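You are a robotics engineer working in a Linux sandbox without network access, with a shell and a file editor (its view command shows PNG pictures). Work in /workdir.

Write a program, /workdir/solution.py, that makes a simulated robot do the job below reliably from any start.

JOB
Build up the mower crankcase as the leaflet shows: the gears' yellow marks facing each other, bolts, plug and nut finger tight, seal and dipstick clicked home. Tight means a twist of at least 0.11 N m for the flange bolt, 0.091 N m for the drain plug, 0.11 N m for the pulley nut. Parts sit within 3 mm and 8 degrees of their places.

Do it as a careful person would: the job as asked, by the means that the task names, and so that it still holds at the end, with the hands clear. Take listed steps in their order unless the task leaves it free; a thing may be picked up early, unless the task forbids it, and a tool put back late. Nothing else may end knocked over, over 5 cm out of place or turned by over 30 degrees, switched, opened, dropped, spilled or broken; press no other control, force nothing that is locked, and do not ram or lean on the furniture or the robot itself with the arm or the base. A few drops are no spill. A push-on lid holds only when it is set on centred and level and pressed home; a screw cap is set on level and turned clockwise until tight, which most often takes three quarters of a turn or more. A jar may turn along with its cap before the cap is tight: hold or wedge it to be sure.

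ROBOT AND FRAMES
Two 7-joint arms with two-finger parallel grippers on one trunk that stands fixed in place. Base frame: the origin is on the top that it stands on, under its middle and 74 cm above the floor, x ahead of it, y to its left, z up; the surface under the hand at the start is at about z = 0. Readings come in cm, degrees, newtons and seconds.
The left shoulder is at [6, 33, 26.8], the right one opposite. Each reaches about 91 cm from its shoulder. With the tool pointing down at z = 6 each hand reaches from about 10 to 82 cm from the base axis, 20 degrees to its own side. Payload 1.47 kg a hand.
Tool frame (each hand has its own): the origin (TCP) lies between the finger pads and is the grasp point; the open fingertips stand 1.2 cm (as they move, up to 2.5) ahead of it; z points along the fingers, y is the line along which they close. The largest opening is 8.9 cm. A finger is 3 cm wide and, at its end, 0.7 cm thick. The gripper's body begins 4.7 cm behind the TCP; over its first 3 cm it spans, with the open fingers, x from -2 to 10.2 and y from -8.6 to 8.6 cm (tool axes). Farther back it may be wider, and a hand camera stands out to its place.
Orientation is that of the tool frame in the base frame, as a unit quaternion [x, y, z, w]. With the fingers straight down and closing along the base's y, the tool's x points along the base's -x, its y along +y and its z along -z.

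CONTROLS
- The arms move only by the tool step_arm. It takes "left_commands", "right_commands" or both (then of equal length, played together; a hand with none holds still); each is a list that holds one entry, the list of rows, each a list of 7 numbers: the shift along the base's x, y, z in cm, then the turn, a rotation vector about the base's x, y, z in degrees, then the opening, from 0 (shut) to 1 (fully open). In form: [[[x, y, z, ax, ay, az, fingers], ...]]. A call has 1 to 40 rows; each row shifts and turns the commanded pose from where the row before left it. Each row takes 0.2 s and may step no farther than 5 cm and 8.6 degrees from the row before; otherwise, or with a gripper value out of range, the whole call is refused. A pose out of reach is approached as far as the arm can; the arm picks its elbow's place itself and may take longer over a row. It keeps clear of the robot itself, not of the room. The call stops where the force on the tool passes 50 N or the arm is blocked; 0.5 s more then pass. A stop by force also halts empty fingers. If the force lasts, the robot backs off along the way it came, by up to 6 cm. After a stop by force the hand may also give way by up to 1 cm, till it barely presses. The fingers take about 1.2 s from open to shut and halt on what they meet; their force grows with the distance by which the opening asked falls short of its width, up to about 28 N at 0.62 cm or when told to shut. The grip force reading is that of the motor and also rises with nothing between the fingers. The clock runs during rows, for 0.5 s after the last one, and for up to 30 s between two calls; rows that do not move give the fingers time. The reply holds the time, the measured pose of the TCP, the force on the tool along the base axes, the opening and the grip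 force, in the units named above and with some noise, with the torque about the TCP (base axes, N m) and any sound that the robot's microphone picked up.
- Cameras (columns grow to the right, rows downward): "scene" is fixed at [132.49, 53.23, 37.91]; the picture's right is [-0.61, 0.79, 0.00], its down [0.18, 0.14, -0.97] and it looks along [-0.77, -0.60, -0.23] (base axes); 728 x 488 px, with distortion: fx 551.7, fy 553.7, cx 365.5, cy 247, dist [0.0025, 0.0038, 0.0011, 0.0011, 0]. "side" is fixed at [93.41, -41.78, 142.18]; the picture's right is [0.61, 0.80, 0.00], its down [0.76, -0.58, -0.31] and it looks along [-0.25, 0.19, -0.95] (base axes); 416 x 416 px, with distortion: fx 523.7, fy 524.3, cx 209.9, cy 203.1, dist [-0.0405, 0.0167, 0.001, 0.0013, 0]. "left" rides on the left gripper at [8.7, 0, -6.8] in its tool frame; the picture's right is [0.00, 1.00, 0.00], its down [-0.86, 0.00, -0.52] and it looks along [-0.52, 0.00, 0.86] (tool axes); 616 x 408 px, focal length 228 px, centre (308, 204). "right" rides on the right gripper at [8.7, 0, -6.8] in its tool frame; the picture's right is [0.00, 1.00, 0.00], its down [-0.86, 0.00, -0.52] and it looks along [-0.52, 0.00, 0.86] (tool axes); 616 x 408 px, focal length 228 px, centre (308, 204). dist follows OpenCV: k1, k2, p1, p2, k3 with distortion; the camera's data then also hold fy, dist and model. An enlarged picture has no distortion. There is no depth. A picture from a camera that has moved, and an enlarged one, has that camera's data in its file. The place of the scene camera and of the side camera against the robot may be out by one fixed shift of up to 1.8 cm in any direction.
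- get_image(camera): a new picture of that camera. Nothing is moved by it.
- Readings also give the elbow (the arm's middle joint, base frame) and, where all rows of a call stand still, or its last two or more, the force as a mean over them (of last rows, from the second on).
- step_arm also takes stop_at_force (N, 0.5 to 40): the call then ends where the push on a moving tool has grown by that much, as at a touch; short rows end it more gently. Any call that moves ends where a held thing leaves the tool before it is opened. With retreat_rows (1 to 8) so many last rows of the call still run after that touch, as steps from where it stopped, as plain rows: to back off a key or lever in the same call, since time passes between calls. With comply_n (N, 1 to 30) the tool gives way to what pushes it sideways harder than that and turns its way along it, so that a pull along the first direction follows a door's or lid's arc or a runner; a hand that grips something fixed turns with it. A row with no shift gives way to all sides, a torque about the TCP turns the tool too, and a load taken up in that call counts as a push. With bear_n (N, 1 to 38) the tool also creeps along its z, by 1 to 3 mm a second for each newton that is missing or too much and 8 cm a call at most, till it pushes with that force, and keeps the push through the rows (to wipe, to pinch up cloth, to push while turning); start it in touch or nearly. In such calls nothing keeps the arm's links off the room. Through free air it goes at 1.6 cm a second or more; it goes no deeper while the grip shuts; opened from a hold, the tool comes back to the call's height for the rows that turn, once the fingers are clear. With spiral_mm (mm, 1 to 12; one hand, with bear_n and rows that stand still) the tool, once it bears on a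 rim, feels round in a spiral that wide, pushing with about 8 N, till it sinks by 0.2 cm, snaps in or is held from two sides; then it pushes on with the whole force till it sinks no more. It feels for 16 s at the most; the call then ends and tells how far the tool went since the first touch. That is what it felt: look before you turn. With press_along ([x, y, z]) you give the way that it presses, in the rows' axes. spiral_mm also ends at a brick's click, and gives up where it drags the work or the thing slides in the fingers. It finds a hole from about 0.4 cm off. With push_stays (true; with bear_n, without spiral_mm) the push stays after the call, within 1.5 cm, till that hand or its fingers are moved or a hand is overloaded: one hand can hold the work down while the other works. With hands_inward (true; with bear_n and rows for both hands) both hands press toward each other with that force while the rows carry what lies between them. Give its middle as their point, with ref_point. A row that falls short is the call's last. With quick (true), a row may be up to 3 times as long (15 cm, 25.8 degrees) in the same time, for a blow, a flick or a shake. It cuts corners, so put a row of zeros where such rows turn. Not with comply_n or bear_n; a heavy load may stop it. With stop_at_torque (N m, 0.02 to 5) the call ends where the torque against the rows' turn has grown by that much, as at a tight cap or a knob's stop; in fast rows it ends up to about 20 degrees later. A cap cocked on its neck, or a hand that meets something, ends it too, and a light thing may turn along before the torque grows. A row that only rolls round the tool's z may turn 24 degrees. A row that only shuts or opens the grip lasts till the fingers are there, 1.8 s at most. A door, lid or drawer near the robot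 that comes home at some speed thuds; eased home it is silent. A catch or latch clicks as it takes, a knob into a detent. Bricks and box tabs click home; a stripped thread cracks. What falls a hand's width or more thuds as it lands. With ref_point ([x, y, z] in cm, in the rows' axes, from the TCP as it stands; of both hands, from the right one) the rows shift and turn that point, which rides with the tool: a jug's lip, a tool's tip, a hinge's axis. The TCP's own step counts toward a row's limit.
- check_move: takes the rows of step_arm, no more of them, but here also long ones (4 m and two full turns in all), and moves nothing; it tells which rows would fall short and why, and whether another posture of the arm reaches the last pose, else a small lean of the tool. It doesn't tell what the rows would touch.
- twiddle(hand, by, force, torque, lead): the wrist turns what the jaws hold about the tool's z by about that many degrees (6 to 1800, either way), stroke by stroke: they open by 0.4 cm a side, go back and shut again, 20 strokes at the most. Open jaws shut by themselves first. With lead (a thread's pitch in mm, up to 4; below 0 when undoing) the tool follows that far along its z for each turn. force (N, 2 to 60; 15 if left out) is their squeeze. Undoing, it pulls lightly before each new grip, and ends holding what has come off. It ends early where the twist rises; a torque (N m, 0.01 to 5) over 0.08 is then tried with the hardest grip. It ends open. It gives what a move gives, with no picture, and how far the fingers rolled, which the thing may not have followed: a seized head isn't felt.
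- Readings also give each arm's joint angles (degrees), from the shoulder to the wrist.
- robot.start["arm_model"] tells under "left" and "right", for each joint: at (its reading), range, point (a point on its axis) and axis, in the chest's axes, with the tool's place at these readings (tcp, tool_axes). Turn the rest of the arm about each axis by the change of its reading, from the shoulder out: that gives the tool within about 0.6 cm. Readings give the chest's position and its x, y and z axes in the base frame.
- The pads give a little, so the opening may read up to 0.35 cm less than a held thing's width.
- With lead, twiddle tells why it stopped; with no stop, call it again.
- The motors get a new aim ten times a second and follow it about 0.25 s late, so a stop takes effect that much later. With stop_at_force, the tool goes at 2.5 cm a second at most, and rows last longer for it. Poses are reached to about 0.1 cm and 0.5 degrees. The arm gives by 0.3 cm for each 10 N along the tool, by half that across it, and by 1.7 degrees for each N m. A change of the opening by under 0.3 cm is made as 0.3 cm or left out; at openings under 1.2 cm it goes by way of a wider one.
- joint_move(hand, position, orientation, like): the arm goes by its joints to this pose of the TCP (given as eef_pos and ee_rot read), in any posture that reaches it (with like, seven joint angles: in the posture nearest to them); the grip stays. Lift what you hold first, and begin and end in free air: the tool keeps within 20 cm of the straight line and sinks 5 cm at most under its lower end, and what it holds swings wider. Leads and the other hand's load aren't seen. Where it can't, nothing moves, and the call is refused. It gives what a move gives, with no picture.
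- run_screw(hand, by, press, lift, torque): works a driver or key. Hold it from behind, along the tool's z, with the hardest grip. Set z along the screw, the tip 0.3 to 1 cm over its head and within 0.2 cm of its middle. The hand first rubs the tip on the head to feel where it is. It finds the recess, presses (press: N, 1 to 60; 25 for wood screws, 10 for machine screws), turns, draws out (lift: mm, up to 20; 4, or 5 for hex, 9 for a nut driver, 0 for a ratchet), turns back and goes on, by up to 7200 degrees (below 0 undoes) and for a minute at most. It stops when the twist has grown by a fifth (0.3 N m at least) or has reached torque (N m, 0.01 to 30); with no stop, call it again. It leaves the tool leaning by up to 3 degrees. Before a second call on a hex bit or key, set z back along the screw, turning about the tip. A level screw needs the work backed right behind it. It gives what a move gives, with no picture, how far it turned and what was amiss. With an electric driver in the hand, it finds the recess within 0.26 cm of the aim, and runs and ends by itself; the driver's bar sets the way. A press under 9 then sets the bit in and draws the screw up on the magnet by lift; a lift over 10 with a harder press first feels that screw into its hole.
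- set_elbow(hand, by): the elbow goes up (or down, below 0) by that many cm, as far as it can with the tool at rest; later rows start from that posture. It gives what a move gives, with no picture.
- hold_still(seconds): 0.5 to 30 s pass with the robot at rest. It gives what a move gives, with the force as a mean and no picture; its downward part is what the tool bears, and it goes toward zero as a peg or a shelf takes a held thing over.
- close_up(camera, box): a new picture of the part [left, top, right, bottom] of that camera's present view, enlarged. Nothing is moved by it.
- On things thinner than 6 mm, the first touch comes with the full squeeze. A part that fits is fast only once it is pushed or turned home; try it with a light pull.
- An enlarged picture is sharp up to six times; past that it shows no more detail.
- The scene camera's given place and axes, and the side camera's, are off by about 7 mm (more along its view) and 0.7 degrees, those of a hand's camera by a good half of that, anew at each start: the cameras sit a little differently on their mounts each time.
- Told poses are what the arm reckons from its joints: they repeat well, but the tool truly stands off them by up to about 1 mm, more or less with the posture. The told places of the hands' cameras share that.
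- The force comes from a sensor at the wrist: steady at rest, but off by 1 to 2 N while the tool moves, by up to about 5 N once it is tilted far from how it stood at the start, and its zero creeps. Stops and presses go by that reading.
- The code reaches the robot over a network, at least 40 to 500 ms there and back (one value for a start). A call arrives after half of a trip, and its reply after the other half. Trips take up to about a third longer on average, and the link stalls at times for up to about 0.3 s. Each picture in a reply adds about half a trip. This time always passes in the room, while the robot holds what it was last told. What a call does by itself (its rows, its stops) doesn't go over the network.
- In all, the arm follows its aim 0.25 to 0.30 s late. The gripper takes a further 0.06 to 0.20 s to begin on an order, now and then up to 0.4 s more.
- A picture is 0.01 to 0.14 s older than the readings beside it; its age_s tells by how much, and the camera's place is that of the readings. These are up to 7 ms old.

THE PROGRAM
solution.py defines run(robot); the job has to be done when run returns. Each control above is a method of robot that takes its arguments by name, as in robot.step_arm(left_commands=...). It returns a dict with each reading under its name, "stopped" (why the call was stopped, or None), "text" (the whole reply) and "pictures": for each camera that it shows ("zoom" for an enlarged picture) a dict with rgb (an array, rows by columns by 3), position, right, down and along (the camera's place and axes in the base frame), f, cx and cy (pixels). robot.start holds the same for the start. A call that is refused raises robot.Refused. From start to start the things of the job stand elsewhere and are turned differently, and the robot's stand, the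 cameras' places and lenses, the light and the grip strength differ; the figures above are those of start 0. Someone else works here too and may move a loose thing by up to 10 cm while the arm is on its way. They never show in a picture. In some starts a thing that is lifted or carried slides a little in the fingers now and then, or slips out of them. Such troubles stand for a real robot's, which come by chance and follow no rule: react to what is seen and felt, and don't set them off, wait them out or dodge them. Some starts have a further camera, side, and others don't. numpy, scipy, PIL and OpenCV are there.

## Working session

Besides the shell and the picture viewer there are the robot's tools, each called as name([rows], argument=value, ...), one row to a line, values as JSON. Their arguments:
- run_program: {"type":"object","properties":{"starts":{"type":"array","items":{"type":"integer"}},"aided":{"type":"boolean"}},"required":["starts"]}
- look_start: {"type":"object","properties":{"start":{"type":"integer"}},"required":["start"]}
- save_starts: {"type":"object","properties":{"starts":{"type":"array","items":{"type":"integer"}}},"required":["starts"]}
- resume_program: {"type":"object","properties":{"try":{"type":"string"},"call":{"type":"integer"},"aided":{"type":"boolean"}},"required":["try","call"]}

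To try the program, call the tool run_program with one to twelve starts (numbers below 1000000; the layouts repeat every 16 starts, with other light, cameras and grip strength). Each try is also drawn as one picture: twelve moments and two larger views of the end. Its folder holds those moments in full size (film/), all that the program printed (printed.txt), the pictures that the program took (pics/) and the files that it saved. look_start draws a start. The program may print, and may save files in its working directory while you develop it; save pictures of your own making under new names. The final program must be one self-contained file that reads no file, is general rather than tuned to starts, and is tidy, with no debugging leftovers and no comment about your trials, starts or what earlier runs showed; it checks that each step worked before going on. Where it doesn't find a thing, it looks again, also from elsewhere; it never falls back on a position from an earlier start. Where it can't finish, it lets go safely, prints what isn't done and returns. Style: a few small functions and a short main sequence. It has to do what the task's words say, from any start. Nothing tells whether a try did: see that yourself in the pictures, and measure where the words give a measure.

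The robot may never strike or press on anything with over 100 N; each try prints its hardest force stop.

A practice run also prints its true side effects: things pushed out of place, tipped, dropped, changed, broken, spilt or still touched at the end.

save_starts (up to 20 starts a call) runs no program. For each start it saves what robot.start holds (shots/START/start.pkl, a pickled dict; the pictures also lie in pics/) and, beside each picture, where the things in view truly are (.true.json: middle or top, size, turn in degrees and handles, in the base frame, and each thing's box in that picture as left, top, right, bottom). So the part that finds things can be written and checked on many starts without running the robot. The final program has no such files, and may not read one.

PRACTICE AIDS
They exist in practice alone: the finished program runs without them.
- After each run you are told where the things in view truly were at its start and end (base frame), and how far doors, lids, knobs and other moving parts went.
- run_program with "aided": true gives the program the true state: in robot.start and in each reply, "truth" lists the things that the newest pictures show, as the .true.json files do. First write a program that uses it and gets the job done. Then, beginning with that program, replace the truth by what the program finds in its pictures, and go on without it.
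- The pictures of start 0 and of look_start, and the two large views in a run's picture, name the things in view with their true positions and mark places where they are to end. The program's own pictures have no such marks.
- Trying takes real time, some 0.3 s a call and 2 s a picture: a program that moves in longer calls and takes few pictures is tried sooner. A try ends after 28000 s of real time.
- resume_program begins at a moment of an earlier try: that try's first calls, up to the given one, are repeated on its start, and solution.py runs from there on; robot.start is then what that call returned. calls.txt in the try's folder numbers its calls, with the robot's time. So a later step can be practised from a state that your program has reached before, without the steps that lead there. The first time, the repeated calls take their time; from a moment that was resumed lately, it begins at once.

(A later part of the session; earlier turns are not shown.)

```bash
cd /workdir && python3 dev/log.py 023_start44 0 1 2 -f -v -w230 | grep -v "grip<\|go<go\|examine\|SURVEY" | head -75; grep -h -B6 "lies badly" runs/023_start*/out.txt | grep "fit\|FAIL" | cut -c1-200
```

```text
STEP 0 crank gear call 59 t 93.9
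 inspect crank gear [63.85 -22.19 0.47 1.78 -113.16 -4.75] -> ('crank gear', ([63.7 , -22.21, 1.03, 0. , -173.68, -4.83]), (0.63))
 pick crank gear right tool [63.7 -22.21 4.6 180. 6.32 25.17] in part [0. 0. 3.57 180. -150. 30.] width 2.90 opening 4.30 cost 0.00 j [11. 35. 0. 99. 0. 46. -15.]
 fit crank gear v19 confirm s=0.74 d=[-0.03 -0. -0.02 -0.18 -0.29 0.04] -> [63.67 -22.21 1. 0.34 148.29 -4.78]
 #76 t=154 r [9]  feel<reach_for p=[63.6 -22.26 4.59] f=[0.1 0. 0.] g=4.3 j=[10. 35. 0. -14.] w=192 
 fit crank gear v20 measure s=0.70 d=[-0.07 -0.03 0.05 0.01 -0.53 -0.27] -> [63.57 -22.22 4.96 0.36 51.36 -4.51]
 detour [[14.1, -32.2, 5.8], [9.0, -1.8, 21.0], [-0.0, -1.8, 19.0]]
 fit crank gear v21 measure s=0.64 d=[0. -0. -0. 0.09 0.05 0.02] -> [49.56 8.09 18.04 0.08 -64.37 -0.05]
 fit case v22 sight s=0.79 d=[-0.06 -0. 0.02 0. 0. 0.04] -> [49.49 9.97 0.02 0. 0. -0.04]
 #87 t=169 r [3]  feel<line_up p=[49.52 8.14 21.06] f=[0.1 -0.2 -0.6] g=2.97 j=[43. 25. 1. 14.] w=217 
 #88 t=174 r [18]  feel<line_up p=[49.49 8.11 13.77] f=[0.2 -0.1 -0.5] g=2.97 j=[42. 29. 1. 14.] w=226 
 #89 t=175 r [3]  feel<line_up p=[49.51 8.11 13.28] f=[0.3 0. -0.6] g=2.97 j=[42. 29. 1. 14.] w=229 
 LOWER from [49.48 8.13 9.61 0.08 -64.37 -0.05] to 8.98
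 #90 t=177 r [5] {'stop_at_force': 5} feel<sink p=[49.53 8.1 12.62] f=[-0.1 0.1 -0.6] g=2.97 j=[42. 30. 1. 14.] w=233 
 fit crank gear v23 measure s=0.47 d=[0.01 -0.01 -0.03 0.19 -0.33 0.11] -> [49.51 8.14 8.98 0.42 -10.22 -0.16]
 LOWERED True [49.51 8.14 8.98 0.42 -10.22 -0.16]
 EXAMINE crank gear (([-0.04, -0.01, 0.02, 0.35, -63.91, 0.57]), 0.62, 'misfit', 0.13, True)
STEP 1 camshaft call 101 t 193.3
 inspect camshaft [59.05 -15.01 1.18 0.44 -73.17 -0.1] -> ('camshaft', ([59. , -15.06, 1.28, 0. , 149.76, -0.14]), (0.78))
 pick camshaft right tool [59. -15.06 7.98 180. -30.24 44.86] in part [0. 0. 6.7 180. -135. 45.] width 1.40 opening 2.80 cost 0.00 j [19. 27. 0. 106. 0. 47. -26.]
 fit camshaft v29 confirm s=0.77 d=[0.02 -0. -0.03 0.04 -0.25 0.01] -> [59.02 -15.06 1.25 0.25 -171.32 -0.13]
 #118 t=225 r [9]  feel<reach_for p=[58.87 -15. 7.98] f=[0.1 -0.1 -0.2] g=2.76 j=[18. 27. 1. -26.] w=289 
 fit camshaft v30 measure s=0.73 d=[-0. -0.1 -0.04 -0.38 0.04 -0.08] -> [58.98 -15. 5.29 0.59 160.33 -0.05]
 detour [[9.5, -25.0, 8.2], [-9.0, -13.0, 13.1], [-9.0, 3.5, 13.1], [0.0, 3.6, 11.1]]
 fit camshaft v31 measure s=0.71 d=[-0.02 0.01 -0.01 -0.18 -0.33 -0.11] -> [49.61 13.53 8.12 0.27 80.91 0.17]
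 fit case v32 sight s=0.83 d=[-0.04 0.02 0.01 0. 0. -0.04] -> [49.51 9.99 0.01 0. 0. -0.12]
 #131 t=246 r [3]  feel<line_up p=[49.46 13.44 14.13] f=[0.1 -0.1 -0.9] g=1.4 j=[46. 37. 1. 2.] w=317 
 #132 t=247 r [2]  feel<line_up p=[49.47 13.54 13.68] f=[0.1 -0.2 -1.2] g=1.4 j=[46. 37. 1. 2.] w=318 
 LOWER from [49.48 13.61 6.97 0.09 -156.35 -0.3] to 4.95
 #133 t=250 r [12] {'stop_at_force': 5} feel<sink p=[49.51 13.5 12.44] f=[-0.1 -0.4 -1.1] g=1.4 j=[46. 38. 1. 2.] w=322 row 9 (right): TOUCH
 #134 t=268 r [3] {'bear_n': 8, 'spiral_mm': 3, } lower<lower p=[49.45 13.48 11.59] f=[0.3 -3. 8.3] g=1.4 j=[45. 38. 2. 3.] w=391 the right tool went since the first touch: [-0.09, -0.03, -0.09]
 #135 t=269 r [2]  feel<sink p=[49.46 13.48 11.59] f=[-0.9 -3. 11.] g=1.4 j=[45. 38. 2. 2.] w=395 
 fit camshaft v33 measure s=0.70 d=[-0.1 0. -0.09 -0.05 -0.7 4.45] -> [49.46 13.51 4.97 0.15 103.79 -4.64]
 LOWERED True [49.46 13.51 4.97 0.15 103.79 -4.64]
 EXAMINE camshaft (([-0.09, 0.04, 0.03, 0.11, -178.7 , 6.85]), 0.8, 'misfit', 0.86, True)
 PRESS (15,)
 #151 t=295 l [3]  feel<press p=[49.59 13.49 13.7] f=[-0.6 -0.2 0.6] g=0.0 j=[25. 8. -1. -6.] w=423 
 #152 t=297 l [7] {'stop_at_force': 15} push<press p=[49.49 13.52 13.37] f=[-2. 0.2 7.3] g=0.0 j=[25. 8. -1. -6.] w=428 
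 PRESSED True
 EXAMINE camshaft (([-0.06, 0.04, 0.06, 0.1 , 173.39, 6.84]), 0.8, 'misfit', 0.85, True)
 PRESS (30,)
 #164 t=314 l [3]  feel<press p=[49.46 13.56 13.67] f=[-0.1 -0.1 0.6] g=0.0 j=[24. 8. -0. -6.] w=449 
 #165 t=317 l [10] {'stop_at_force': 30} push<press p=[49.48 13.52 13.35] f=[-3.5 1.5 14.] g=0.0 j=[24. 8. -0. -6.] w=457 
 PRESSED True
 EXAMINE camshaft (([-0.08, 0.03, 0.06, 0.02, -135.63, 6.86]), 0.8, 'misfit', 0.86, True)
STEP 2 governor gear call 173 t 327.3
 inspect governor gear [62. -6.51 1.35 3.56 95.49 -0.04] -> ('governor gear', ([62.01, -6.5 , 1.01, 0. , 82.36, 22.35]), (0.69))
 pick governor gear right tool [62.01 -6.5 3.65 180. -97.64 22.35] in part [0. 0. 2.65 180. 180. -0.] width 3.90 opening 5.30 cost 0.00 j [25. 42. 0. 89. 0. 49. 3.]
 fit governor gear v43 confirm s=0.70 d=[-0.02 -0.02 -0.03 -0.16 -0.39 0.22] -> [61.99 -6.52 0.98 0.42 157.97 22.58]
 #190 t=356 r [9]  feel<reach_for p=[61.96 -6.51 3.6] f=[-0.2 -0.1 0.1] g=5.28 j=[25. 42. 1. 3.] w=499 
 fit governor gear v44 measure s=0.71 d=[-0.05 -0.04 0.06 0.3 -0.21 0.08] -> [61.91 -6.46 5.03 0.09 -154.75 22.49]
 detour [[12.4, -16.5, 5.6], [0.0, -13.0, 13.8], [-0.0, -5.4, 11.8]]
 fit governor gear v45 measure s=0.74 d=[0.02 0. -0.02 -0.08 -0.21 0.04] -> [49.53 4.49 11.17 0.23 -63.53 -90.07]
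 fit case v46 sight s=0.76 d=[-0.02 0.03 0.02 0. 0. 0.02] -> [49.53 9.99 0.02 0. 0. -0.06]
 #202 t=374 r [2]  feel<line_up p=[49.52 4.49 13.53] f=[-0.3 -0.1 0.] g=3.92 j=[40. 25. 1. 131.] w=526 
 #203 t=375 r [2]  feel<line_up p=[49.47 4.59 13.18] f=[0. 0. -0.2] g=3.92 j=[40. 26. 1. 132.] w=528 
 LOWER from [49.51 4.57 10.5 0.47 130.13 -90.07] to 7.6
 #204 t=379 r [17] {'stop_at_force': 5} feel<sink p=[49.49 4.62 11.17] f=[-0.2 -0.1 0.] g=3.92 j=[40. 27. 1. 131.] w=535 row 14 (right): TOUCH
 #205 t=389 r [3] {'bear_n': 8, 'spiral_mm': 3, } lower<lower p=[49.52 4.6 11.03] f=[-0.2 -0.4 0.2] g=3.92 j=[40. 27. 1. 131.] w=575 the right tool went since the first touch: [-0.03, -0.01, -0.09] row 3 (right): it sank and bears
 #206 t=391 r [6]  feel<sink p=[49.52 4.6 11.03] f=[0. 0.1 0.5] g=3.92 j=[40. 27. 1. 131.] w=582 row 4 (right): TOUCH
 #207 t=401 r [3] {'bear_n': 8, 'spiral_mm': 3, } lower<lower p=[49.5 4.55 10.99] f=[0.4 0. -0.1] g=3.92 j=[40. 26. 1. 130.] w=617 the right tool went since the first touch: [-0.01, -0.05, -0.04] row 3 (right): it sank and bears a
 #208 t=403 r [7] {'stop_at_force': 12} feel<sink p=[49.51 4.55 11.] f=[-0.1 -0.3 0.7] g=3.92 j=[40. 26. 1. 130.] w=624 row 5 (right): TOUCH
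 fit governor gear v47 measure s=0.73 d=[-0.01 0.01 -0.09 -0.64 -2.22 0.16] -> [49.55 4.65 8.41 4.04 -88.46 -90.22]
 LOWERED False [49.55 4.65 8.41 4.04 -88.46 -90.22]
 fit governor gear v48 measure s=0.75 d=[0.01 -0. -0.01 0.08 0.52 -0.06] -> [49.49 4.62 11.76 3.52 -89.58 -90.17]
 fit governor gear v49 measure s=0.73 d=[-0.01 0. 0.01 -0.03 0.03 0.01] -> [49.49 4.51 11.1 0.25 -138.86 -90.02]
 fit case v50 sight s=0.74 d=[-0.02 -0. -0.02 0. 0. 0.04] -> [49.53 9.97 -0.02 0. 0. -0.04]
 #217 t=413 r [2]  feel<line_up p=[49.56 4.57 13.53] f=[-0.3 -0.2 0.] g=3.92 j=[41. 26. 0. 132.] w=645 
 #218 t=414 r [2]  feel<line_up p=[49.46 4.6 13.07] f=[-0.3 -0.1 -0.1] g=3.92 j=[41. 26. 1. 132.] w=647 
 LOWER from [49.5 4.55 10.48 0.46 -62.26 -90.03] to 7.6
 #219 t=418 r [17] {'stop_at_force': 5} feel<sink p=[49.53 4.63 11.1] f=[-0.5 -0.4 0.7] g=3.92 j=[41. 28. 0. 132.] w=655 row 14 (right): TOUCH
 #220 t=426 r [3] {'bear_n': 8, 'spiral_mm': 3, } lower<lower p=[49.49 4.67 10.99] f=[0.4 -0.5 0.5] g=3.92 j=[41. 28. 0. 132.] w=685 the right tool went since the first touch: [-0.01, 0.07, -0.09] row 3 (right): it sank and bears 
 #221 t=427 r [6]  feel<sink p=[49.49 4.67 10.99] f=[0.2 -0.3 0.5] g=3.92 j=[41. 28. 0. 132.] w=691 row 3 (right): TOUCH
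 #222 t=445 r [3] {'bear_n': 8, 'spiral_mm': 3, } lower<lower p=[49.48 4.67 10.9] f=[9.5 0.5 6.5] g=3.95 j=[42. 28. -0. 133.] w=764 the right tool went since the first touch: [-0.03, -0.03, -0.07]
 #223 t=446 r [7] {'stop_at_force': 12} feel<sink p=[49.47 4.67 10.89] f=[0.1 -0.5 0.7] g=3.95 j=[42. 27. -0. 134.] w=771 row 5 (right): TOUCH
  fit governor gear v51 measure s=0.73 d=[-0.01  0.01 -0.12 -0.4  -3.22  0.11] -> [ 49.53   4.65   8.41   3.97 -92.01 -91.71]
  fit governor gear v52 measure s=0.74 d=[ 0.02 -0.01 -0.02  0.16  0.38 -0.01] -> [ 49.52   4.63  11.82   3.6  -95.11 -91.71]
  fit governor gear v52 measure s=0.74 d=[ 0.02 -0.01 -0.02  0.17  0.39 -0.01] -> [ 49.52   4.63  11.83   3.59 -95.28 -91.71]
FAIL the governor gear lies badly in the fingers; trying again
  fit governor gear v63 measure s=0.73 d=[-0.02  0.01 -0.05 -0.28 -3.14  0.2 ] -> [  49.56    4.63    8.42    3.86 -102.14  -90.84]
  fit governor gear v64 measure s=0.73 d=[ 0.01 -0.   -0.01 -0.1   0.12 -0.13] -> [  49.54    4.58   11.18    3.46 -100.73  -90.73]
  fit governor gear v64 measure s=0.73 d=[ 0.01 -0.   -0.01 -0.09  0.12 -0.13] -> [  49.54    4.58   11.18    3.45 -100.75  -90.73]
FAIL the governor gear lies badly in the fingers; trying again
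  fit governor gear v80 measure s=0.72 d=[-0.02  0.   -0.08 -0.29 -2.26  0.1 ] -> [ 49.54   4.64   8.43   4.04 -89.84 -91.55]
  fit governor gear v81 measure s=0.75 d=[ 0.02 -0.   -0.02  0.14  0.15  0.09] -> [ 49.54   4.62  11.7    3.98 -93.18 -91.63]
  fit governor gear v81 measure s=0.75 d=[ 0.02 -0.   -0.02  0.14  0.15  0.09] -> [ 49.54   4.62  11.7    3.97 -93.2  -91.63]
FAIL the governor gear lies badly in the fingers; trying again
  fit governor gear v92 measure s=0.73 d=[-0.01 -0.   -0.05  0.03 -2.88  0.23] -> [  49.57    4.64    8.46    3.65 -102.18 -113.11]
  fit governor gear v93 measure s=0.75 d=[ 0.01 -0.   -0.01  0.03  0.08 -0.14] -> [  49.56    4.67   11.71    3.58 -102.78 -112.96]
  fit governor gear v93 measure s=0.75 d=[ 0.01 -0.   -0.01  0.03  0.09 -0.14] -> [  49.56    4.67   11.71    3.56 -102.76 -112.97]
FAIL the governor gear lies badly in the fingers; trying again
  fit governor gear v104 measure s=0.74 d=[-0.02  0.   -0.05 -0.33 -3.24  0.15] -> [ 49.55   4.63   8.42   3.99 -83.93 -89.96]
  fit governor gear v105 measure s=0.75 d=[ 0.03 -0.   -0.02  0.1   0.31 -0.04] -> [ 49.55   4.63  11.82   3.66 -85.1  -89.91]
  fit governor gear v105 measure s=0.75 d=[ 0.03 -0.   -0.02  0.1   0.33 -0.04] -> [ 49.55   4.63  11.82   3.64 -85.12 -89.91]
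FAIL the governor gear lies badly in the fingers; trying again
  fit governor gear v121 measure s=0.72 d=[-0.02 -0.   -0.05  0.06 -2.8   0.03] -> [  49.56    4.64    8.43    3.55 -100.92  -90.13]
  fit governor gear v122 measure s=0.75 d=[ 0.   -0.   -0.01  0.01 -0.01  0.01] -> [  49.59    4.69   11.71    3.65 -102.17  -90.14]
  fit governor gear v122 measure s=0.75 d=[ 0.   -0.   -0.01  0.01 -0.    0.01] -> [  49.59    4.69   11.71    3.65 -102.19  -90.14]
FAIL the governor gear lies badly in the fingers; trying again
  fit governor gear v129 measure s=0.72 d=[-0.01  0.   -0.06 -0.17 -2.84  0.09] -> [ 49.54   4.63   8.42   3.7  -81.38 -91.09]
  fit governor gear v130 measure s=0.75 d=[ 0.01 -0.   -0.01  0.06  0.15  0.03] -> [ 49.59   4.59  11.82   3.61 -83.5  -91.11]
  fit governor gear v130 measure s=0.75 d=[ 0.01 -0.   -0.01  0.06  0.16  0.03] -> [ 49.59   4.58  11.82   3.6  -83.47 -91.11]
FAIL the governor gear lies badly in the fingers; trying again
  fit governor gear v141 measure s=0.73 d=[ 0.    0.   -0.07 -0.16 -2.23  0.3 ] -> [  49.58    4.65    8.4     3.73 -102.1   -91.36]
  fit governor gear v142 measure s=0.75 d=[ 0.   -0.01 -0.    0.16  0.09  0.09] -> [  49.61    4.68   11.22    3.64 -106.73  -91.43]
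  fit governor gear v142 measure s=0.75 d=[ 0.   -0.01 -0.    0.17  0.09  0.1 ] -> [  49.61    4.68   11.22    3.65 -106.91  -91.45]
FAIL the governor gear lies badly in the fingers; trying again
  fit governor gear v158 measure s=0.73 d=[-0.02  0.   -0.05 -0.35 -3.35 -0.03] -> [ 49.58   4.64   8.44   3.66 -96.02 -90.38]
  fit governor gear v159 measure s=0.75 d=[ 0.01 -0.   -0.01  0.07  0.14  0.04] -> [ 49.61   4.65  11.68   3.44 -99.14 -90.42]
  fit governor gear v159 measure s=0.75 d=[ 0.01 -0.   -0.01  0.07  0.14  0.04] -> [ 49.61   4.65  11.68   3.43 -99.15 -90.42]
FAIL the governor gear lies badly in the fingers; trying again
  fit governor gear v166 measure s=0.73 d=[-0.02  0.01 -0.05 -0.76 -2.41  0.1 ] -> [ 49.58   4.65   8.41   3.83 -89.44 -91.6 ]
  fit governor gear v167 measure s=0.76 d=[ 0.   -0.   -0.    0.19  0.13  0.1 ] -> [ 49.56   4.64  11.77   3.77 -94.03 -91.7 ]
  fit governor gear v167 measure s=0.76 d=[ 0.   -0.   -0.    0.19  0.13  0.1 ] -> [ 49.56   4.64  11.77   3.77 -94.12 -91.7 ]
FAIL the governor gear lies badly in the fingers; trying again
  fit governor gear v174 measure s=0.72 d=[-0.01  0.01 -0.1  -1.15 -2.9   0.12] -> [ 49.57   4.64   8.4    3.95 -94.94 -93.12]
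  fit governor gear v175 measure s=0.75 d=[ 0.01 -0.   -0.    0.26  0.33  0.11] -> [ 49.57   4.64  11.77   3.8  -99.54 -93.24]
  fit governor gear v175 measure s=0.75 d=[ 0.01 -0.01 -0.    0.28  0.34  0.12] -> [ 49.57   4.64  11.77   3.79 -99.91 -93.25]
FAIL the governor gear lies badly in the fingers; trying again
  fit seal v669 measure s=0.54 d=[ 0.04  0.   -0.21  2.93 -7.87  1.08] -> [ 49.53   8.1   13.25   8.76 -51.96 -30.26]
  fit seal v670 measure s=0.76 d=[-0.02 -0.    0.01  0.12 -0.29  0.06] -> [ 49.53   8.11  18.72   8.86 -51.41 -30.91]
  fit seal v670 measure s=0.76 d=[-0.02 -0.    0.01  0.14 -0.3  -0.01] -> [ 49.53   8.11  18.72   8.87 -51.43 -30.83]
FAIL the seal lies badly in the fingers; trying againTraceback (most recent call last):
  File "/workdir/dev/log.py", line 19, in <module>
    print(l[:int(next((a[2:] for a in sys.argv if a.startswith('-w')),260))])
    ~~~~~^^^^^^^^^^^^^^^^^^^^^^^^^^^^^^^^^^^^^^^^^^^^^^^^^^^^^^^^^^^^^^^^^^^^
BrokenPipeError: [Errno 32] Broken pipe
```

```bash
cd /workdir && python3 dev/log.py 023_start37 15 -w200 | grep -v "> None" | head -24; cat dev/mock.py
```

```text
STEP 15 dipstick call 1484 t 2555.2
 inspect dipstick [65.15 10.76 1.94 91.04 169.5 -10.35] -> ('dipstick', ([65.12, 10.77, 2.04, 90.07, 169.16, 10.73]), (0.69))
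 inspect bolt? [59.66 9.87 0. 0. 0. 0.] -> ('bolt', ([59.35, 10.86, 1.34, 78.37, -71.43, -10.19]), (0.49))
 pick dipstick left tool [62.5 12.5 3.29 180. 79.06 -100.84] in part [-1.25 -1.2 2.9 89.93 0.03 90.03] width 5.80 opening 7.20 cost 0.60 j [20. 39. 0. 95. 0. 46. -81.]
 LAY DOWN dipstick
 inspect dipstick [42.4 16.94 1.98 89.7 -179.99 -147.47] -> ('dipstick', ([42.39, 17.04, 2.03, 89.97, -179.79, -97.62]), (0.67))
 pick dipstick left tool [40.69 17.04 3.68 179.97 -179.79 0.21] in part [-1.66 0.01 1.7 90. -0.19 -0.19] width 0.40 opening 1.80 cost 0.31 j [25. 6. 0. 147. 0. 27. 25.]
 detour [[-0.1, 15.7, 19.7], [-9.0, 13.0, 17.6], [-9.0, -6.0, 17.6], [2.9, -6.0, 15.6]]
 #1549 t=2644 r joint_move swing<travel p=[45.61 14.83 22.59] stopped SLIP the dipstick slipped out of the fingers True
FAIL the dipstick slipped out of the fingers; trying again
 FALLEN dipstick None
 SURVEY pulley[5,26] pulley w[5,33] drain pl[9,20] dipstick[0,16] bolt?[-2,-11] bolt?[-7,-8] bolt?[13,38] bolt?[-8,6] bolt?[11,9] bolt?[-19,-21]
 inspect dipstick [51.23 18.57 1.56 90.17 -128.22 53.59] -> ('dipstick', ([51.12, 18.5 , 2.06, 89.88, -128.3 , -119.29]), (0.67))
 pick dipstick right tool [50.07 17.17 3.72 180. -127.18 51.7] in part [-1.66 0. 1.7 90.12 -0.02 179.98] width 0.40 opening 1.80 cost 0.31 j [49. 52. 0. 72. 0. 57. -3.]
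 detour [[-0.3, 16.3, 6.0], [-9.0, 13.0, 19.6], [-9.0, -17.9, 19.6], [-5.0, -17.9, 17.6]]
 LOWER from [52.42 -5.97 12.04 0.34 53.34 -29.96] to 8.4
 LOWERED True [52.57 -6. 8.23 1.72 169.88 -29.87]
 EXAMINE dipstick (([0.05, -0.08, 0.07, 1.47, 58.07, -0.04]), 0.7, 'misfit', 0.32, False)
 PRESS (40, 40)
 PRESSED False
 EXAMINE dipstick (([0.03, -0.06, 0.12, 1.27, 28.97, -0.07]), 0.7, 'misfit', 0.46, False)
 PRESS (40, 40, 55)
 PRESSED True
 EXAMINE dipstick (([0.02, -0.04, 0.05, 1.71, 34.89, -0.09]), 0.71, 'misfit', 0.32, True)
"""runs solution.py against a kinematic mock with vision stubbed out"""
import os, sys, pickle, time
os.environ['OMP_NUM_THREADS']=os.environ['OPENBLAS_NUM_THREADS']='1'
sys.path.insert(0,'/workdir/dev')
st=int(sys.argv[1]); import lib
rec=lib.records(sys.argv[2]) if len(sys.argv)>2 and sys.argv[2]!='L' else None
D=os.environ.get('MOCK','mock'); os.makedirs('/workdir/runs/'+D,exist_ok=True); os.chdir('/workdir/runs/'+D)
for f in ('out.txt','views.pkl'):
    if os.path.exists(f): os.remove(f)
G={}; exec(compile(open('/workdir/solution.py').read(),'solution.py','exec'),G); globals().update({k:v for k,v in G.items() if not k.startswith('__')})
c=lib.case_y(st%16); K=shift(49.5,c); PARTS={p.name:p for p in KIT}
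if sys.argv[2:]==['L']: LOOSE=pickle.load(open(f'/workdir/data/loose{st%16}.pkl','rb'))
elif rec: LOOSE=[r for r in rec if r['kind']=='state'][0]['things'][0]
else:
    up=lambda p,x,y:(p.name,shift(49.5+x,c+y,1),.6,False)
    ly=lambda p,x,y,r,a:(p.name,shift(49.5+x,c+y,1)@turn(Z,a)@next(p.attitudes(r)),.6,False)
    LOOSE=[up(CRANK_GEAR,12,-30),up(CAMSHAFT,5,-22),up(GOVERNOR_GEAR,12,-14),up(SPOOL,0,-30),up(THRUST_WASHER,0,-16),up(BEARING,4,-34),ly(DOWEL,10,-19,90,30),up(DOWEL,10,-7),
      (GASKET.name,shift(41.5,c-27.5,2),.6,False),up(COVER,-8,27),ly(BOLT,0,16,78,0),ly(BOLT,0,22,78,120),ly(BOLT,10,28,78,200),up(BOLT,10,35),up(SEAL,0,35),ly(DIPSTICK,-8,14,90,90),ly(PLUG,4,28,180,0),up(PULLEY,6,22),up(PULLEY_WASHER,0,38),up(NUT,5,38)]
class Robot:
    class Refused(Exception): pass
    def __init__(s):
        s.start=pickle.load(open(f'/workdir/shots/{st%16}/start.pkl','rb')); s.r={k:v for k,v in s.start.items() if k!='pictures'}
        s.h={n:Hand(s,n,s.r) for n in ('left','right')}; s.width=1; s.t=0
    def put(s,n,T):
        s.r[n+'_eef_pos']=T[:3,3].round(2).tolist(); s.r[n+'_ee_rot']=Rotation.from_matrix(T[:3,:3]).as_quat().tolist()
    def out(s,text='',**k): s.r['time_s']=s.t; return {**s.r,'stopped':None,'text':text,'pictures':{},**k}
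    def step_arm(s,left_commands=None,right_commands=None,**o):
        for n,C in (('left',left_commands),('right',right_commands)):
            if C:
                T=s.h[n].pose; assert 1<=len(C[0])<=40
                for r in C[0]:
                    assert norm(np.array(r[:3]))<=5 and norm(np.array(r[3:6]))<=8.6 and 0<=r[6]<=1,r
                    T=nudge(T,np.array(r[:6]))
                s.put(n,T); g=r[6]*8.88; s.r[n+'_finger_gap']=g if g>0 else s.width*(not any(f.function in ('shove','press') for f in __import__('inspect').stack(0))); s.t+=.2*len(C[0])+1
                j=s.h[n].joints_for(T)
                if j is not None: s.r[n+'_joint angles']=j.tolist()
        return s.out()
    def joint_move(s,hand,position,orientation,like=None):
        s.put(hand,frame(position,Rotation.from_quat(orientation).as_matrix())); s.r[hand+'_joint angles']=like; s.t+=4; return s.out()
    def twiddle(s,**k): s.t+=40; return s.out('the twist at the wrist rose to the torque asked for')
    def hold_still(s,**k): return s.out()
    def get_image(s,camera): return s.out(pictures={camera:s.start['pictures'][camera]})
    def close_up(s,camera,box): assert box[2]>box[0] and box[3]>box[1]; return s.out(pictures={'zoom':dict(s.start['pictures'][camera],rgb=s.start['pictures'][camera]['rgb'][::2,::2].copy())})
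R=Robot()
G['_fit' if '_fit' in G else 'fit']=lambda shape,pose,*a,**k:(pose,.6)
G['scan']=lambda *a:[K]; G['calibrate']=lambda v,k:(CAMERA,K,.3); G['orient']=lambda p,T,v:T; G['greenness']=lambda *a:1
G['inventory']=lambda v,k,w:[Thing(PARTS[n],T,s) for n,T,s,_ in LOOSE]
G['candidates']=lambda part,v,m,k,*likely:[Thing(part,T,.6) for T in likely if sys._getframe(2).f_locals.get('thing',sys._getframe(3).f_locals.get('thing')).part is part]
def _s(b):
    b.loose=b.loose or G['inventory'](0,0,0)
    for h in b.hands: h.wood=np.zeros(2,'f4')
G['Bench'].survey=_s
_c=G['close_on']
def close_on(hand,thing,width,*a): R.width=width-.1; return _c(hand,thing,width,*a)
G['close_on']=close_on
t=time.process_time(); G['run'](R); print('cpu',time.process_time()-t,'robot s',R.t)
```

```bash
cd /workdir; ls; wc -l src/*.py; cat src/a_geometry.py src/b_vision.py
```

```text
data
dev
pics
runs
shots
solution.py
src
start0
tmp
   76 src/a_geometry.py
  228 src/b_vision.py
  145 src/c_models.py
  245 src/d_search.py
  314 src/e_hand.py
  195 src/f_bench.py
  114 src/g_grasps.py
  233 src/h_handling.py
   78 src/i_gasket.py
  198 src/j_building.py
   83 src/z_main.py
 1909 total
"""Builds up the mower crankcase as the leaflet shows.

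Every part is found with the hand cameras by fitting a model of its edges, picked with a grasp that
is checked against a height map, measured again in the hand, put in and inspected.
Lengths are in cm, angles in degrees, forces in N. Poses are 4x4 matrices.
"""
import contextlib
import copy
import functools
import itertools

import cv2
import numpy as np
from scipy import ndimage, optimize
from scipy.spatial.transform import Rotation

X, Y, Z = np.eye(3)
RANDOM = np.random.default_rng(0)


# ---------------------------------------------------------------- poses

def shift(x=0.0, y=0.0, z=0.0):
    pose = np.eye(4)
    pose[:3, 3] = x, y, z
    return pose


def turn(axis, degrees=1.0):
    pose = np.eye(4)
    pose[:3, :3] = cv2.Rodrigues(np.radians(degrees) * np.asarray(axis, float))[0]
    return pose


def frame(position, axes):
    pose = shift(*position)
    pose[:3, :3] = axes
    return pose


def nudge(pose, step):
    """The pose shifted by step[:3] and turned about its own origin by step[3:], in the outer axes."""
    return frame(pose[:3, 3] + step[:3], turn(step[3:])[:3, :3] @ pose[:3, :3])


def offset(start, end):
    """The step for which nudge(start, step) is end."""
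    spin = Rotation.from_matrix(end[:3, :3] @ start[:3, :3].T).as_rotvec()
    return np.r_[end[:3, 3] - start[:3, 3], np.degrees(spin)]


def carry(pose, points):
    return np.asarray(points) @ pose[:3, :3].T + pose[:3, 3]


def norm(vectors):
    return np.linalg.norm(vectors, axis=-1)


def unit(vectors):
    return vectors / (norm(vectors)[..., None] + 1e-12)


def heading(vector):
    return np.degrees(np.arctan2(vector[1], vector[0]))


def tilt(pose):
    return np.degrees(np.arccos(np.clip(pose[2, 2], -1, 1)))


def wrap(angle, period=360.0):
    return (angle + period / 2) % period - period / 2


inv = np.linalg.inv


# ---------------------------------------------------------------- edge models and their fit

def dotted(corners, spacing):
    """Evenly spaced points along a polyline, each followed by its direction."""
    corners = np.asarray(corners, float)
    run = np.r_[0, np.cumsum(norm(np.diff(corners, axis=0)))]
    count = max(int(run[-1] / spacing), 1)
    at = (np.arange(count) + 0.5) * run[-1] / count
    leg = np.searchsorted(run, at) - 1
    way = unit(corners[leg + 1] - corners[leg])
    return np.c_[corners[leg] + way * (at - run[leg])[:, None], way]


def ring(radius, z, x=0.0, y=0.0, section=None):
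    angle = np.radians(np.arange(0, 360.1, 0.5))
    radius = radius * (section(angle) if section else 1)
    return np.c_[x + radius * np.cos(angle), y + radius * np.sin(angle), z + 0 * angle]


def hexagon(angle):
    """Radius of a hexagon whose flats, one of them towards y, lie at distance 1."""
    return 1 / np.cos(angle % (np.pi / 3) - np.pi / 6)


class Shape:
    """What a part looks like, in its own frame.

    A solid is a closed (radius, z) profile swept round z, with an optional cross-section in place
    of the circle; its corners give edges and it hides what lies behind it, except along the bore.
    Lines are further edges. Pieces are convex point sets that together enclose the solids.
    """

    def __init__(self, *solids, lines=(), bore=0.0, spacing=0.12):
        self.solids, self.pieces, self.bore = [], [], bore
        marks, walls = [dotted(line, spacing) for line in lines], []
        for profile, section in solids:
            profile = np.array(profile, float)
            mask = cv2.fillPoly(np.zeros((1000, 400), 'u1'), [np.int32(profile * 50 + [0.5, 200.5])], 1)
            self.solids.append((cv2.erode(mask, np.ones((3, 3))), section))
            marks += [dotted(ring(r, z, section=section), spacing) for r, z in profile if r > 0]
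            for (r0, z0), (r1, z1) in zip(profile, np.roll(profile, -1, 0)):
                side = dotted([(r0, 0, z0), (r1, 0, z1)], spacing / 2)
                if z1 > z0:
                    ends = [ring(r, z, section=section if section is hexagon else None)[::30]
                            for r, z in ((r0, z0), (r1, z1))]
                    self.pieces.append(np.vstack(np.linspace(*ends, int((z1 - z0) / 0.4) + 2)))
                if z1 - z0 > 0.15 and section is None:
                    walls.append(side)
                elif z1 - z0 > 0.15 and section is hexagon:
                    side = dotted([(r0 * 1.155, 0, z0), (r1 * 1.155, 0, z1)], spacing)
                    marks += [side @ np.kron(np.eye(2), turn(Z, a)[:3, :3]) for a in range(0, 360, 60)]
        self.marks, self.walls = np.vstack(marks), np.vstack(walls or [np.zeros((0, 6))])
        self.size = norm(np.ptp(self.marks[:, :3], axis=0))

    def upper(self, z):
        """The same shape without its edges below this height."""
        shape = copy.copy(self)
        shape.marks, shape.walls = (edges[edges[:, 2] >= z] for edges in (self.marks, self.walls))
        return shape

    def contains(self, points):
        x, y, z = np.moveaxis(points, -1, 0)
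        row, inside = np.clip(z * 50 + 200.5, 0, 999).astype(int), np.zeros(x.shape, bool)
        for mask, section in self.solids:
            radius = np.hypot(x, y) / (section(np.arctan2(y, x)) if section else 1)
            inside |= mask[row, np.minimum(radius * 50 + 0.5, 399).astype(int)] > 0
        return inside & (np.hypot(x, y) >= self.bore)

    def hides(self, points, eye):
        steps = np.arange(0.06, self.size, max(0.1, self.size / 50))[:, None, None]
        return self.contains(points + steps * unit(eye - points)).any(0)

    def edges(self, eye):
        """The corner and outline points that are seen from eye, with their directions."""
        r, _, z, dr, _, dz = self.walls.T
        cosine = (r + (eye[2] - z) * dr / dz) / (np.hypot(*eye[:2]) + 1e-9)
        edges = [self.marks]
        for side in (-1, 1):
            angle = np.arctan2(eye[1], eye[0]) + side * np.arccos(np.clip(cosine, -1, 1))
            c, s = np.cos(angle), np.sin(angle)
            edges.append(np.c_[r * c, r * s, z, dr * c, dr * s, dz][np.abs(cosine) < 1])
        edges = np.vstack(edges)
        return edges[~self.hides(edges[:, :3], eye)] if self.solids else edges


def clearness(tensor, nx, ny):
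    """How clearly (0 to 1) the picture changes along (nx, ny) and not across it."""
    xx, xy, yy = np.moveaxis(tensor, -1, 0)
    along = np.maximum(xx * nx * nx + 2 * xy * nx * ny + yy * ny * ny, 0)
    clear = np.maximum(np.sqrt(along) - np.sqrt(np.maximum(xx + yy - along, 0)), 0)
    return clear / (clear + 0.03)


class View:
    """A picture together with its camera's pose (columns right, down, along)."""

    def __init__(self, picture, pose):
        self.rgb, self.pose, self.f = picture['rgb'], pose, picture['f']
        self.centre = np.array([picture['cx'], picture['cy']]) - 0.5
        self.blind, self.cache = np.zeros(self.rgb.shape[:2], 'u1'), {}
        level = cv2.GaussianBlur(np.log(self.rgb.astype('f4') + 25), (0, 0), 0.9)
        gx, gy = (cv2.Scharr(level, -1, dx, 1 - dx, scale=1 / 32) for dx in (1, 0))
        self.tensor = np.dstack([(gx * gx).mean(2), (gx * gy).mean(2), (gy * gy).mean(2)])

    def project(self, points):
        local = (points - self.pose[:3, 3]) @ self.pose[:3, :3]
        return self.centre + self.f * local[..., :2] / np.maximum(local[..., 2:], 0.1)

    def ray(self, pixels, z):
        """Where the lines of sight through these pixels meet the height z."""
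        way = np.insert((np.asarray(pixels) - self.centre) / self.f, 2, 1, axis=-1) @ self.pose[:3, :3].T
        return self.pose[:3, 3] + way * (z - self.pose[2, 3]) / way[..., 2:]

    def plane(self, z):
        """For every pixel, the point at height z that it shows."""
        return self.ray(np.dstack(np.indices(self.blind.shape)[::-1]), z)

    def silhouette(self, points, grow=0):
        """Mask of the convex hull round the points."""
        corners = cv2.convexHull(np.int32(self.project(points).clip(-5000, 5000) + 0.5))
        mask = cv2.fillConvexPoly(np.zeros_like(self.blind), corners, 1)
        return cv2.dilate(mask, np.ones((2 * grow + 1,) * 2)) > 0

    def shows(self, points):
        """Which points lie in the picture and outside its blind part (fingers, a held thing)."""
        pixels, corner = self.project(points), np.array(self.blind.shape[::-1]) - 3
        u, v = np.int32(np.clip(pixels, 0, corner)).T
        return ((pixels > 2) & (pixels < corner)).all(-1) & (self.blind[v, u] == 0)

    def trace(self, shape, pose):
        """The shape's visible edge points, their pixels and their normals in the picture."""
        edges = shape.edges(carry(inv(pose), self.pose[:3, 3]))
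        edges = edges[self.shows(carry(pose, edges[:, :3]))]
        points = carry(pose, edges[:, :3])
        pixels = self.project(points)
        way = unit(self.project(carry(pose, edges[:, :3] + 0.01 * edges[:, 3:])) - pixels)
        return points, pixels, way[:, ::-1] * [1, -1]

    def sample(self, image, pixels):
        return cv2.remap(image, pixels.astype('f4'), None, cv2.INTER_LINEAR)

    def contrast(self, pixels, normals):
        """How clearly an edge runs across each normal; pixels has a row of places for each."""
        return clearness(self.sample(self.tensor, pixels), *np.float32(normals.T[..., None]))

    def fields(self, slack):
        """For eight directions, the clearest edge within slack pixels of each pixel."""
        if slack not in self.cache:
            fields = [clearness(self.tensor, np.cos(a), np.sin(a)) for a in np.arange(8, dtype='f4') * np.pi / 8]
            fields = [cv2.blur(cv2.dilate(field, np.ones((2 * slack + 1,) * 2)), (3, 3)) for field in fields]
            self.cache[slack] = np.array(fields, 'f2')
        return self.cache[slack]


def profiles(shape, pose, views, basis, reach):
    """Contrast along each edge point's normal, and how far each basis step moves the point on it."""
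    along, slopes, steps = [], [], np.arange(-reach, reach + 0.1, 0.5)
    for view in views:
        points, pixels, normals = view.trace(shape, pose)
        if len(points):
            along.append(view.contrast(pixels[:, None] + steps[:, None] * normals[:, None], normals))
            moved = points + 0.01 * (basis[:, None, :3]
                                     + np.cross(np.radians(basis[:, None, 3:]), points - pose[:3, 3]))
            slopes.append(((view.project(moved) - pixels) * normals).sum(-1).T * 100)
    if not along:
        return np.zeros((1, len(steps))), np.zeros((1, len(basis)))
    return np.vstack(along), np.vstack(slopes)


def explore(along, slopes, start):
    """Random search, narrowing as it goes, for the step that lays most points on edges."""
    some = RANDOM.permutation(len(along))[:250]
    along, slopes, middle = along[some], slopes[some], along.shape[1] // 2
    mean, root = np.zeros(len(start)), np.eye(len(start))
    for count in (1500, 500, 300, 300, 300, 300):
        width = int(np.clip(np.median(norm(slopes @ root)) * 0.5, 2, 40))
        wide = ndimage.uniform_filter1d(ndimage.maximum_filter1d(along, width, 1), width + 1, 1)
        steps = mean + RANDOM.normal(size=(count, len(start))) @ root.T
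        at = np.clip(2 * steps @ slopes.T + middle + 0.5, 0, 2 * middle).astype(int)
        merit = wide[np.arange(len(wide)), at].mean(1) - 0.002 * ((start + steps) ** 2).sum(1)
        best = np.argsort(-merit)[:20]
        elite = steps[best] - steps[best[:4]].mean(0)
        mean = steps[best[:4]].mean(0)
        root = np.linalg.cholesky(elite.T @ elite / 20 + 0.05 * root @ root.T)
    return mean


def settle(along, slopes, start):
    """The step that lays the points on their nearest edges, by weighted least squares."""
    peaks = np.where(along >= ndimage.maximum_filter1d(along, 3, 1), along, 0)
    left, right = np.roll(along, 1, 1), np.roll(along, -1, 1)
    fine = np.clip((right - left) / (2 * (2 * along - left - right) + 1e-6), -0.5, 0.5)
    at = (np.arange(along.shape[1]) - along.shape[1] // 2 + fine) / 2
    step = np.zeros(len(start))
    for width in (2.0, 1.5, 1.2, 1.0, 0.8, 0.8):
        pull = peaks ** 2 * np.exp(-0.5 * ((at - (slopes @ step)[:, None]) / width) ** 2)
        total = pull.sum(1) + 1e-9
        weighted = slopes.T * (total / (total + 0.15)) * 0.3
        step = np.linalg.solve(weighted @ slopes + np.eye(len(step)),
                               weighted @ ((pull * at).sum(1) / total) - start)
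    return step


def fit(shape, pose, views, spread, about=None, searches=1):
    """The pose near the given one that suits the views best, and how well it does (0 to 1).

    spread tells how far it may be off: three shifts and three turns, in the frame about if one is given.
    """
    about = shift(*pose[:3, 3]) if about is None else about
    basis = (np.kron(np.eye(2), about[:3, :3]) * spread).T[np.array(spread) > 0]
    basis[:, :3] += np.cross(np.radians(basis[:, 3:]), pose[:3, 3] - about[:3, 3])
    step, found = np.zeros(len(basis)), pose
    for search in range(searches):
        scale = 0.4 ** search
        reach = np.percentile(norm(profiles(shape, found, views, basis * scale, 1)[1]), 90)
        along, slopes = profiles(shape, found, views, basis * scale, int(np.clip(2.5 * reach, 6, 120)))
        step += scale * explore(along, slopes, step)
        found = nudge(pose, step @ basis)
    for _ in range(3):
        step += settle(*profiles(shape, found, views, basis, 7), step)
        found = nudge(pose, step @ basis)
    return found, match(shape, found, views)


def match(shape, pose, views):
    return float(profiles(shape, pose, views, np.eye(6)[:1], 1)[0].max(1).mean())
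```

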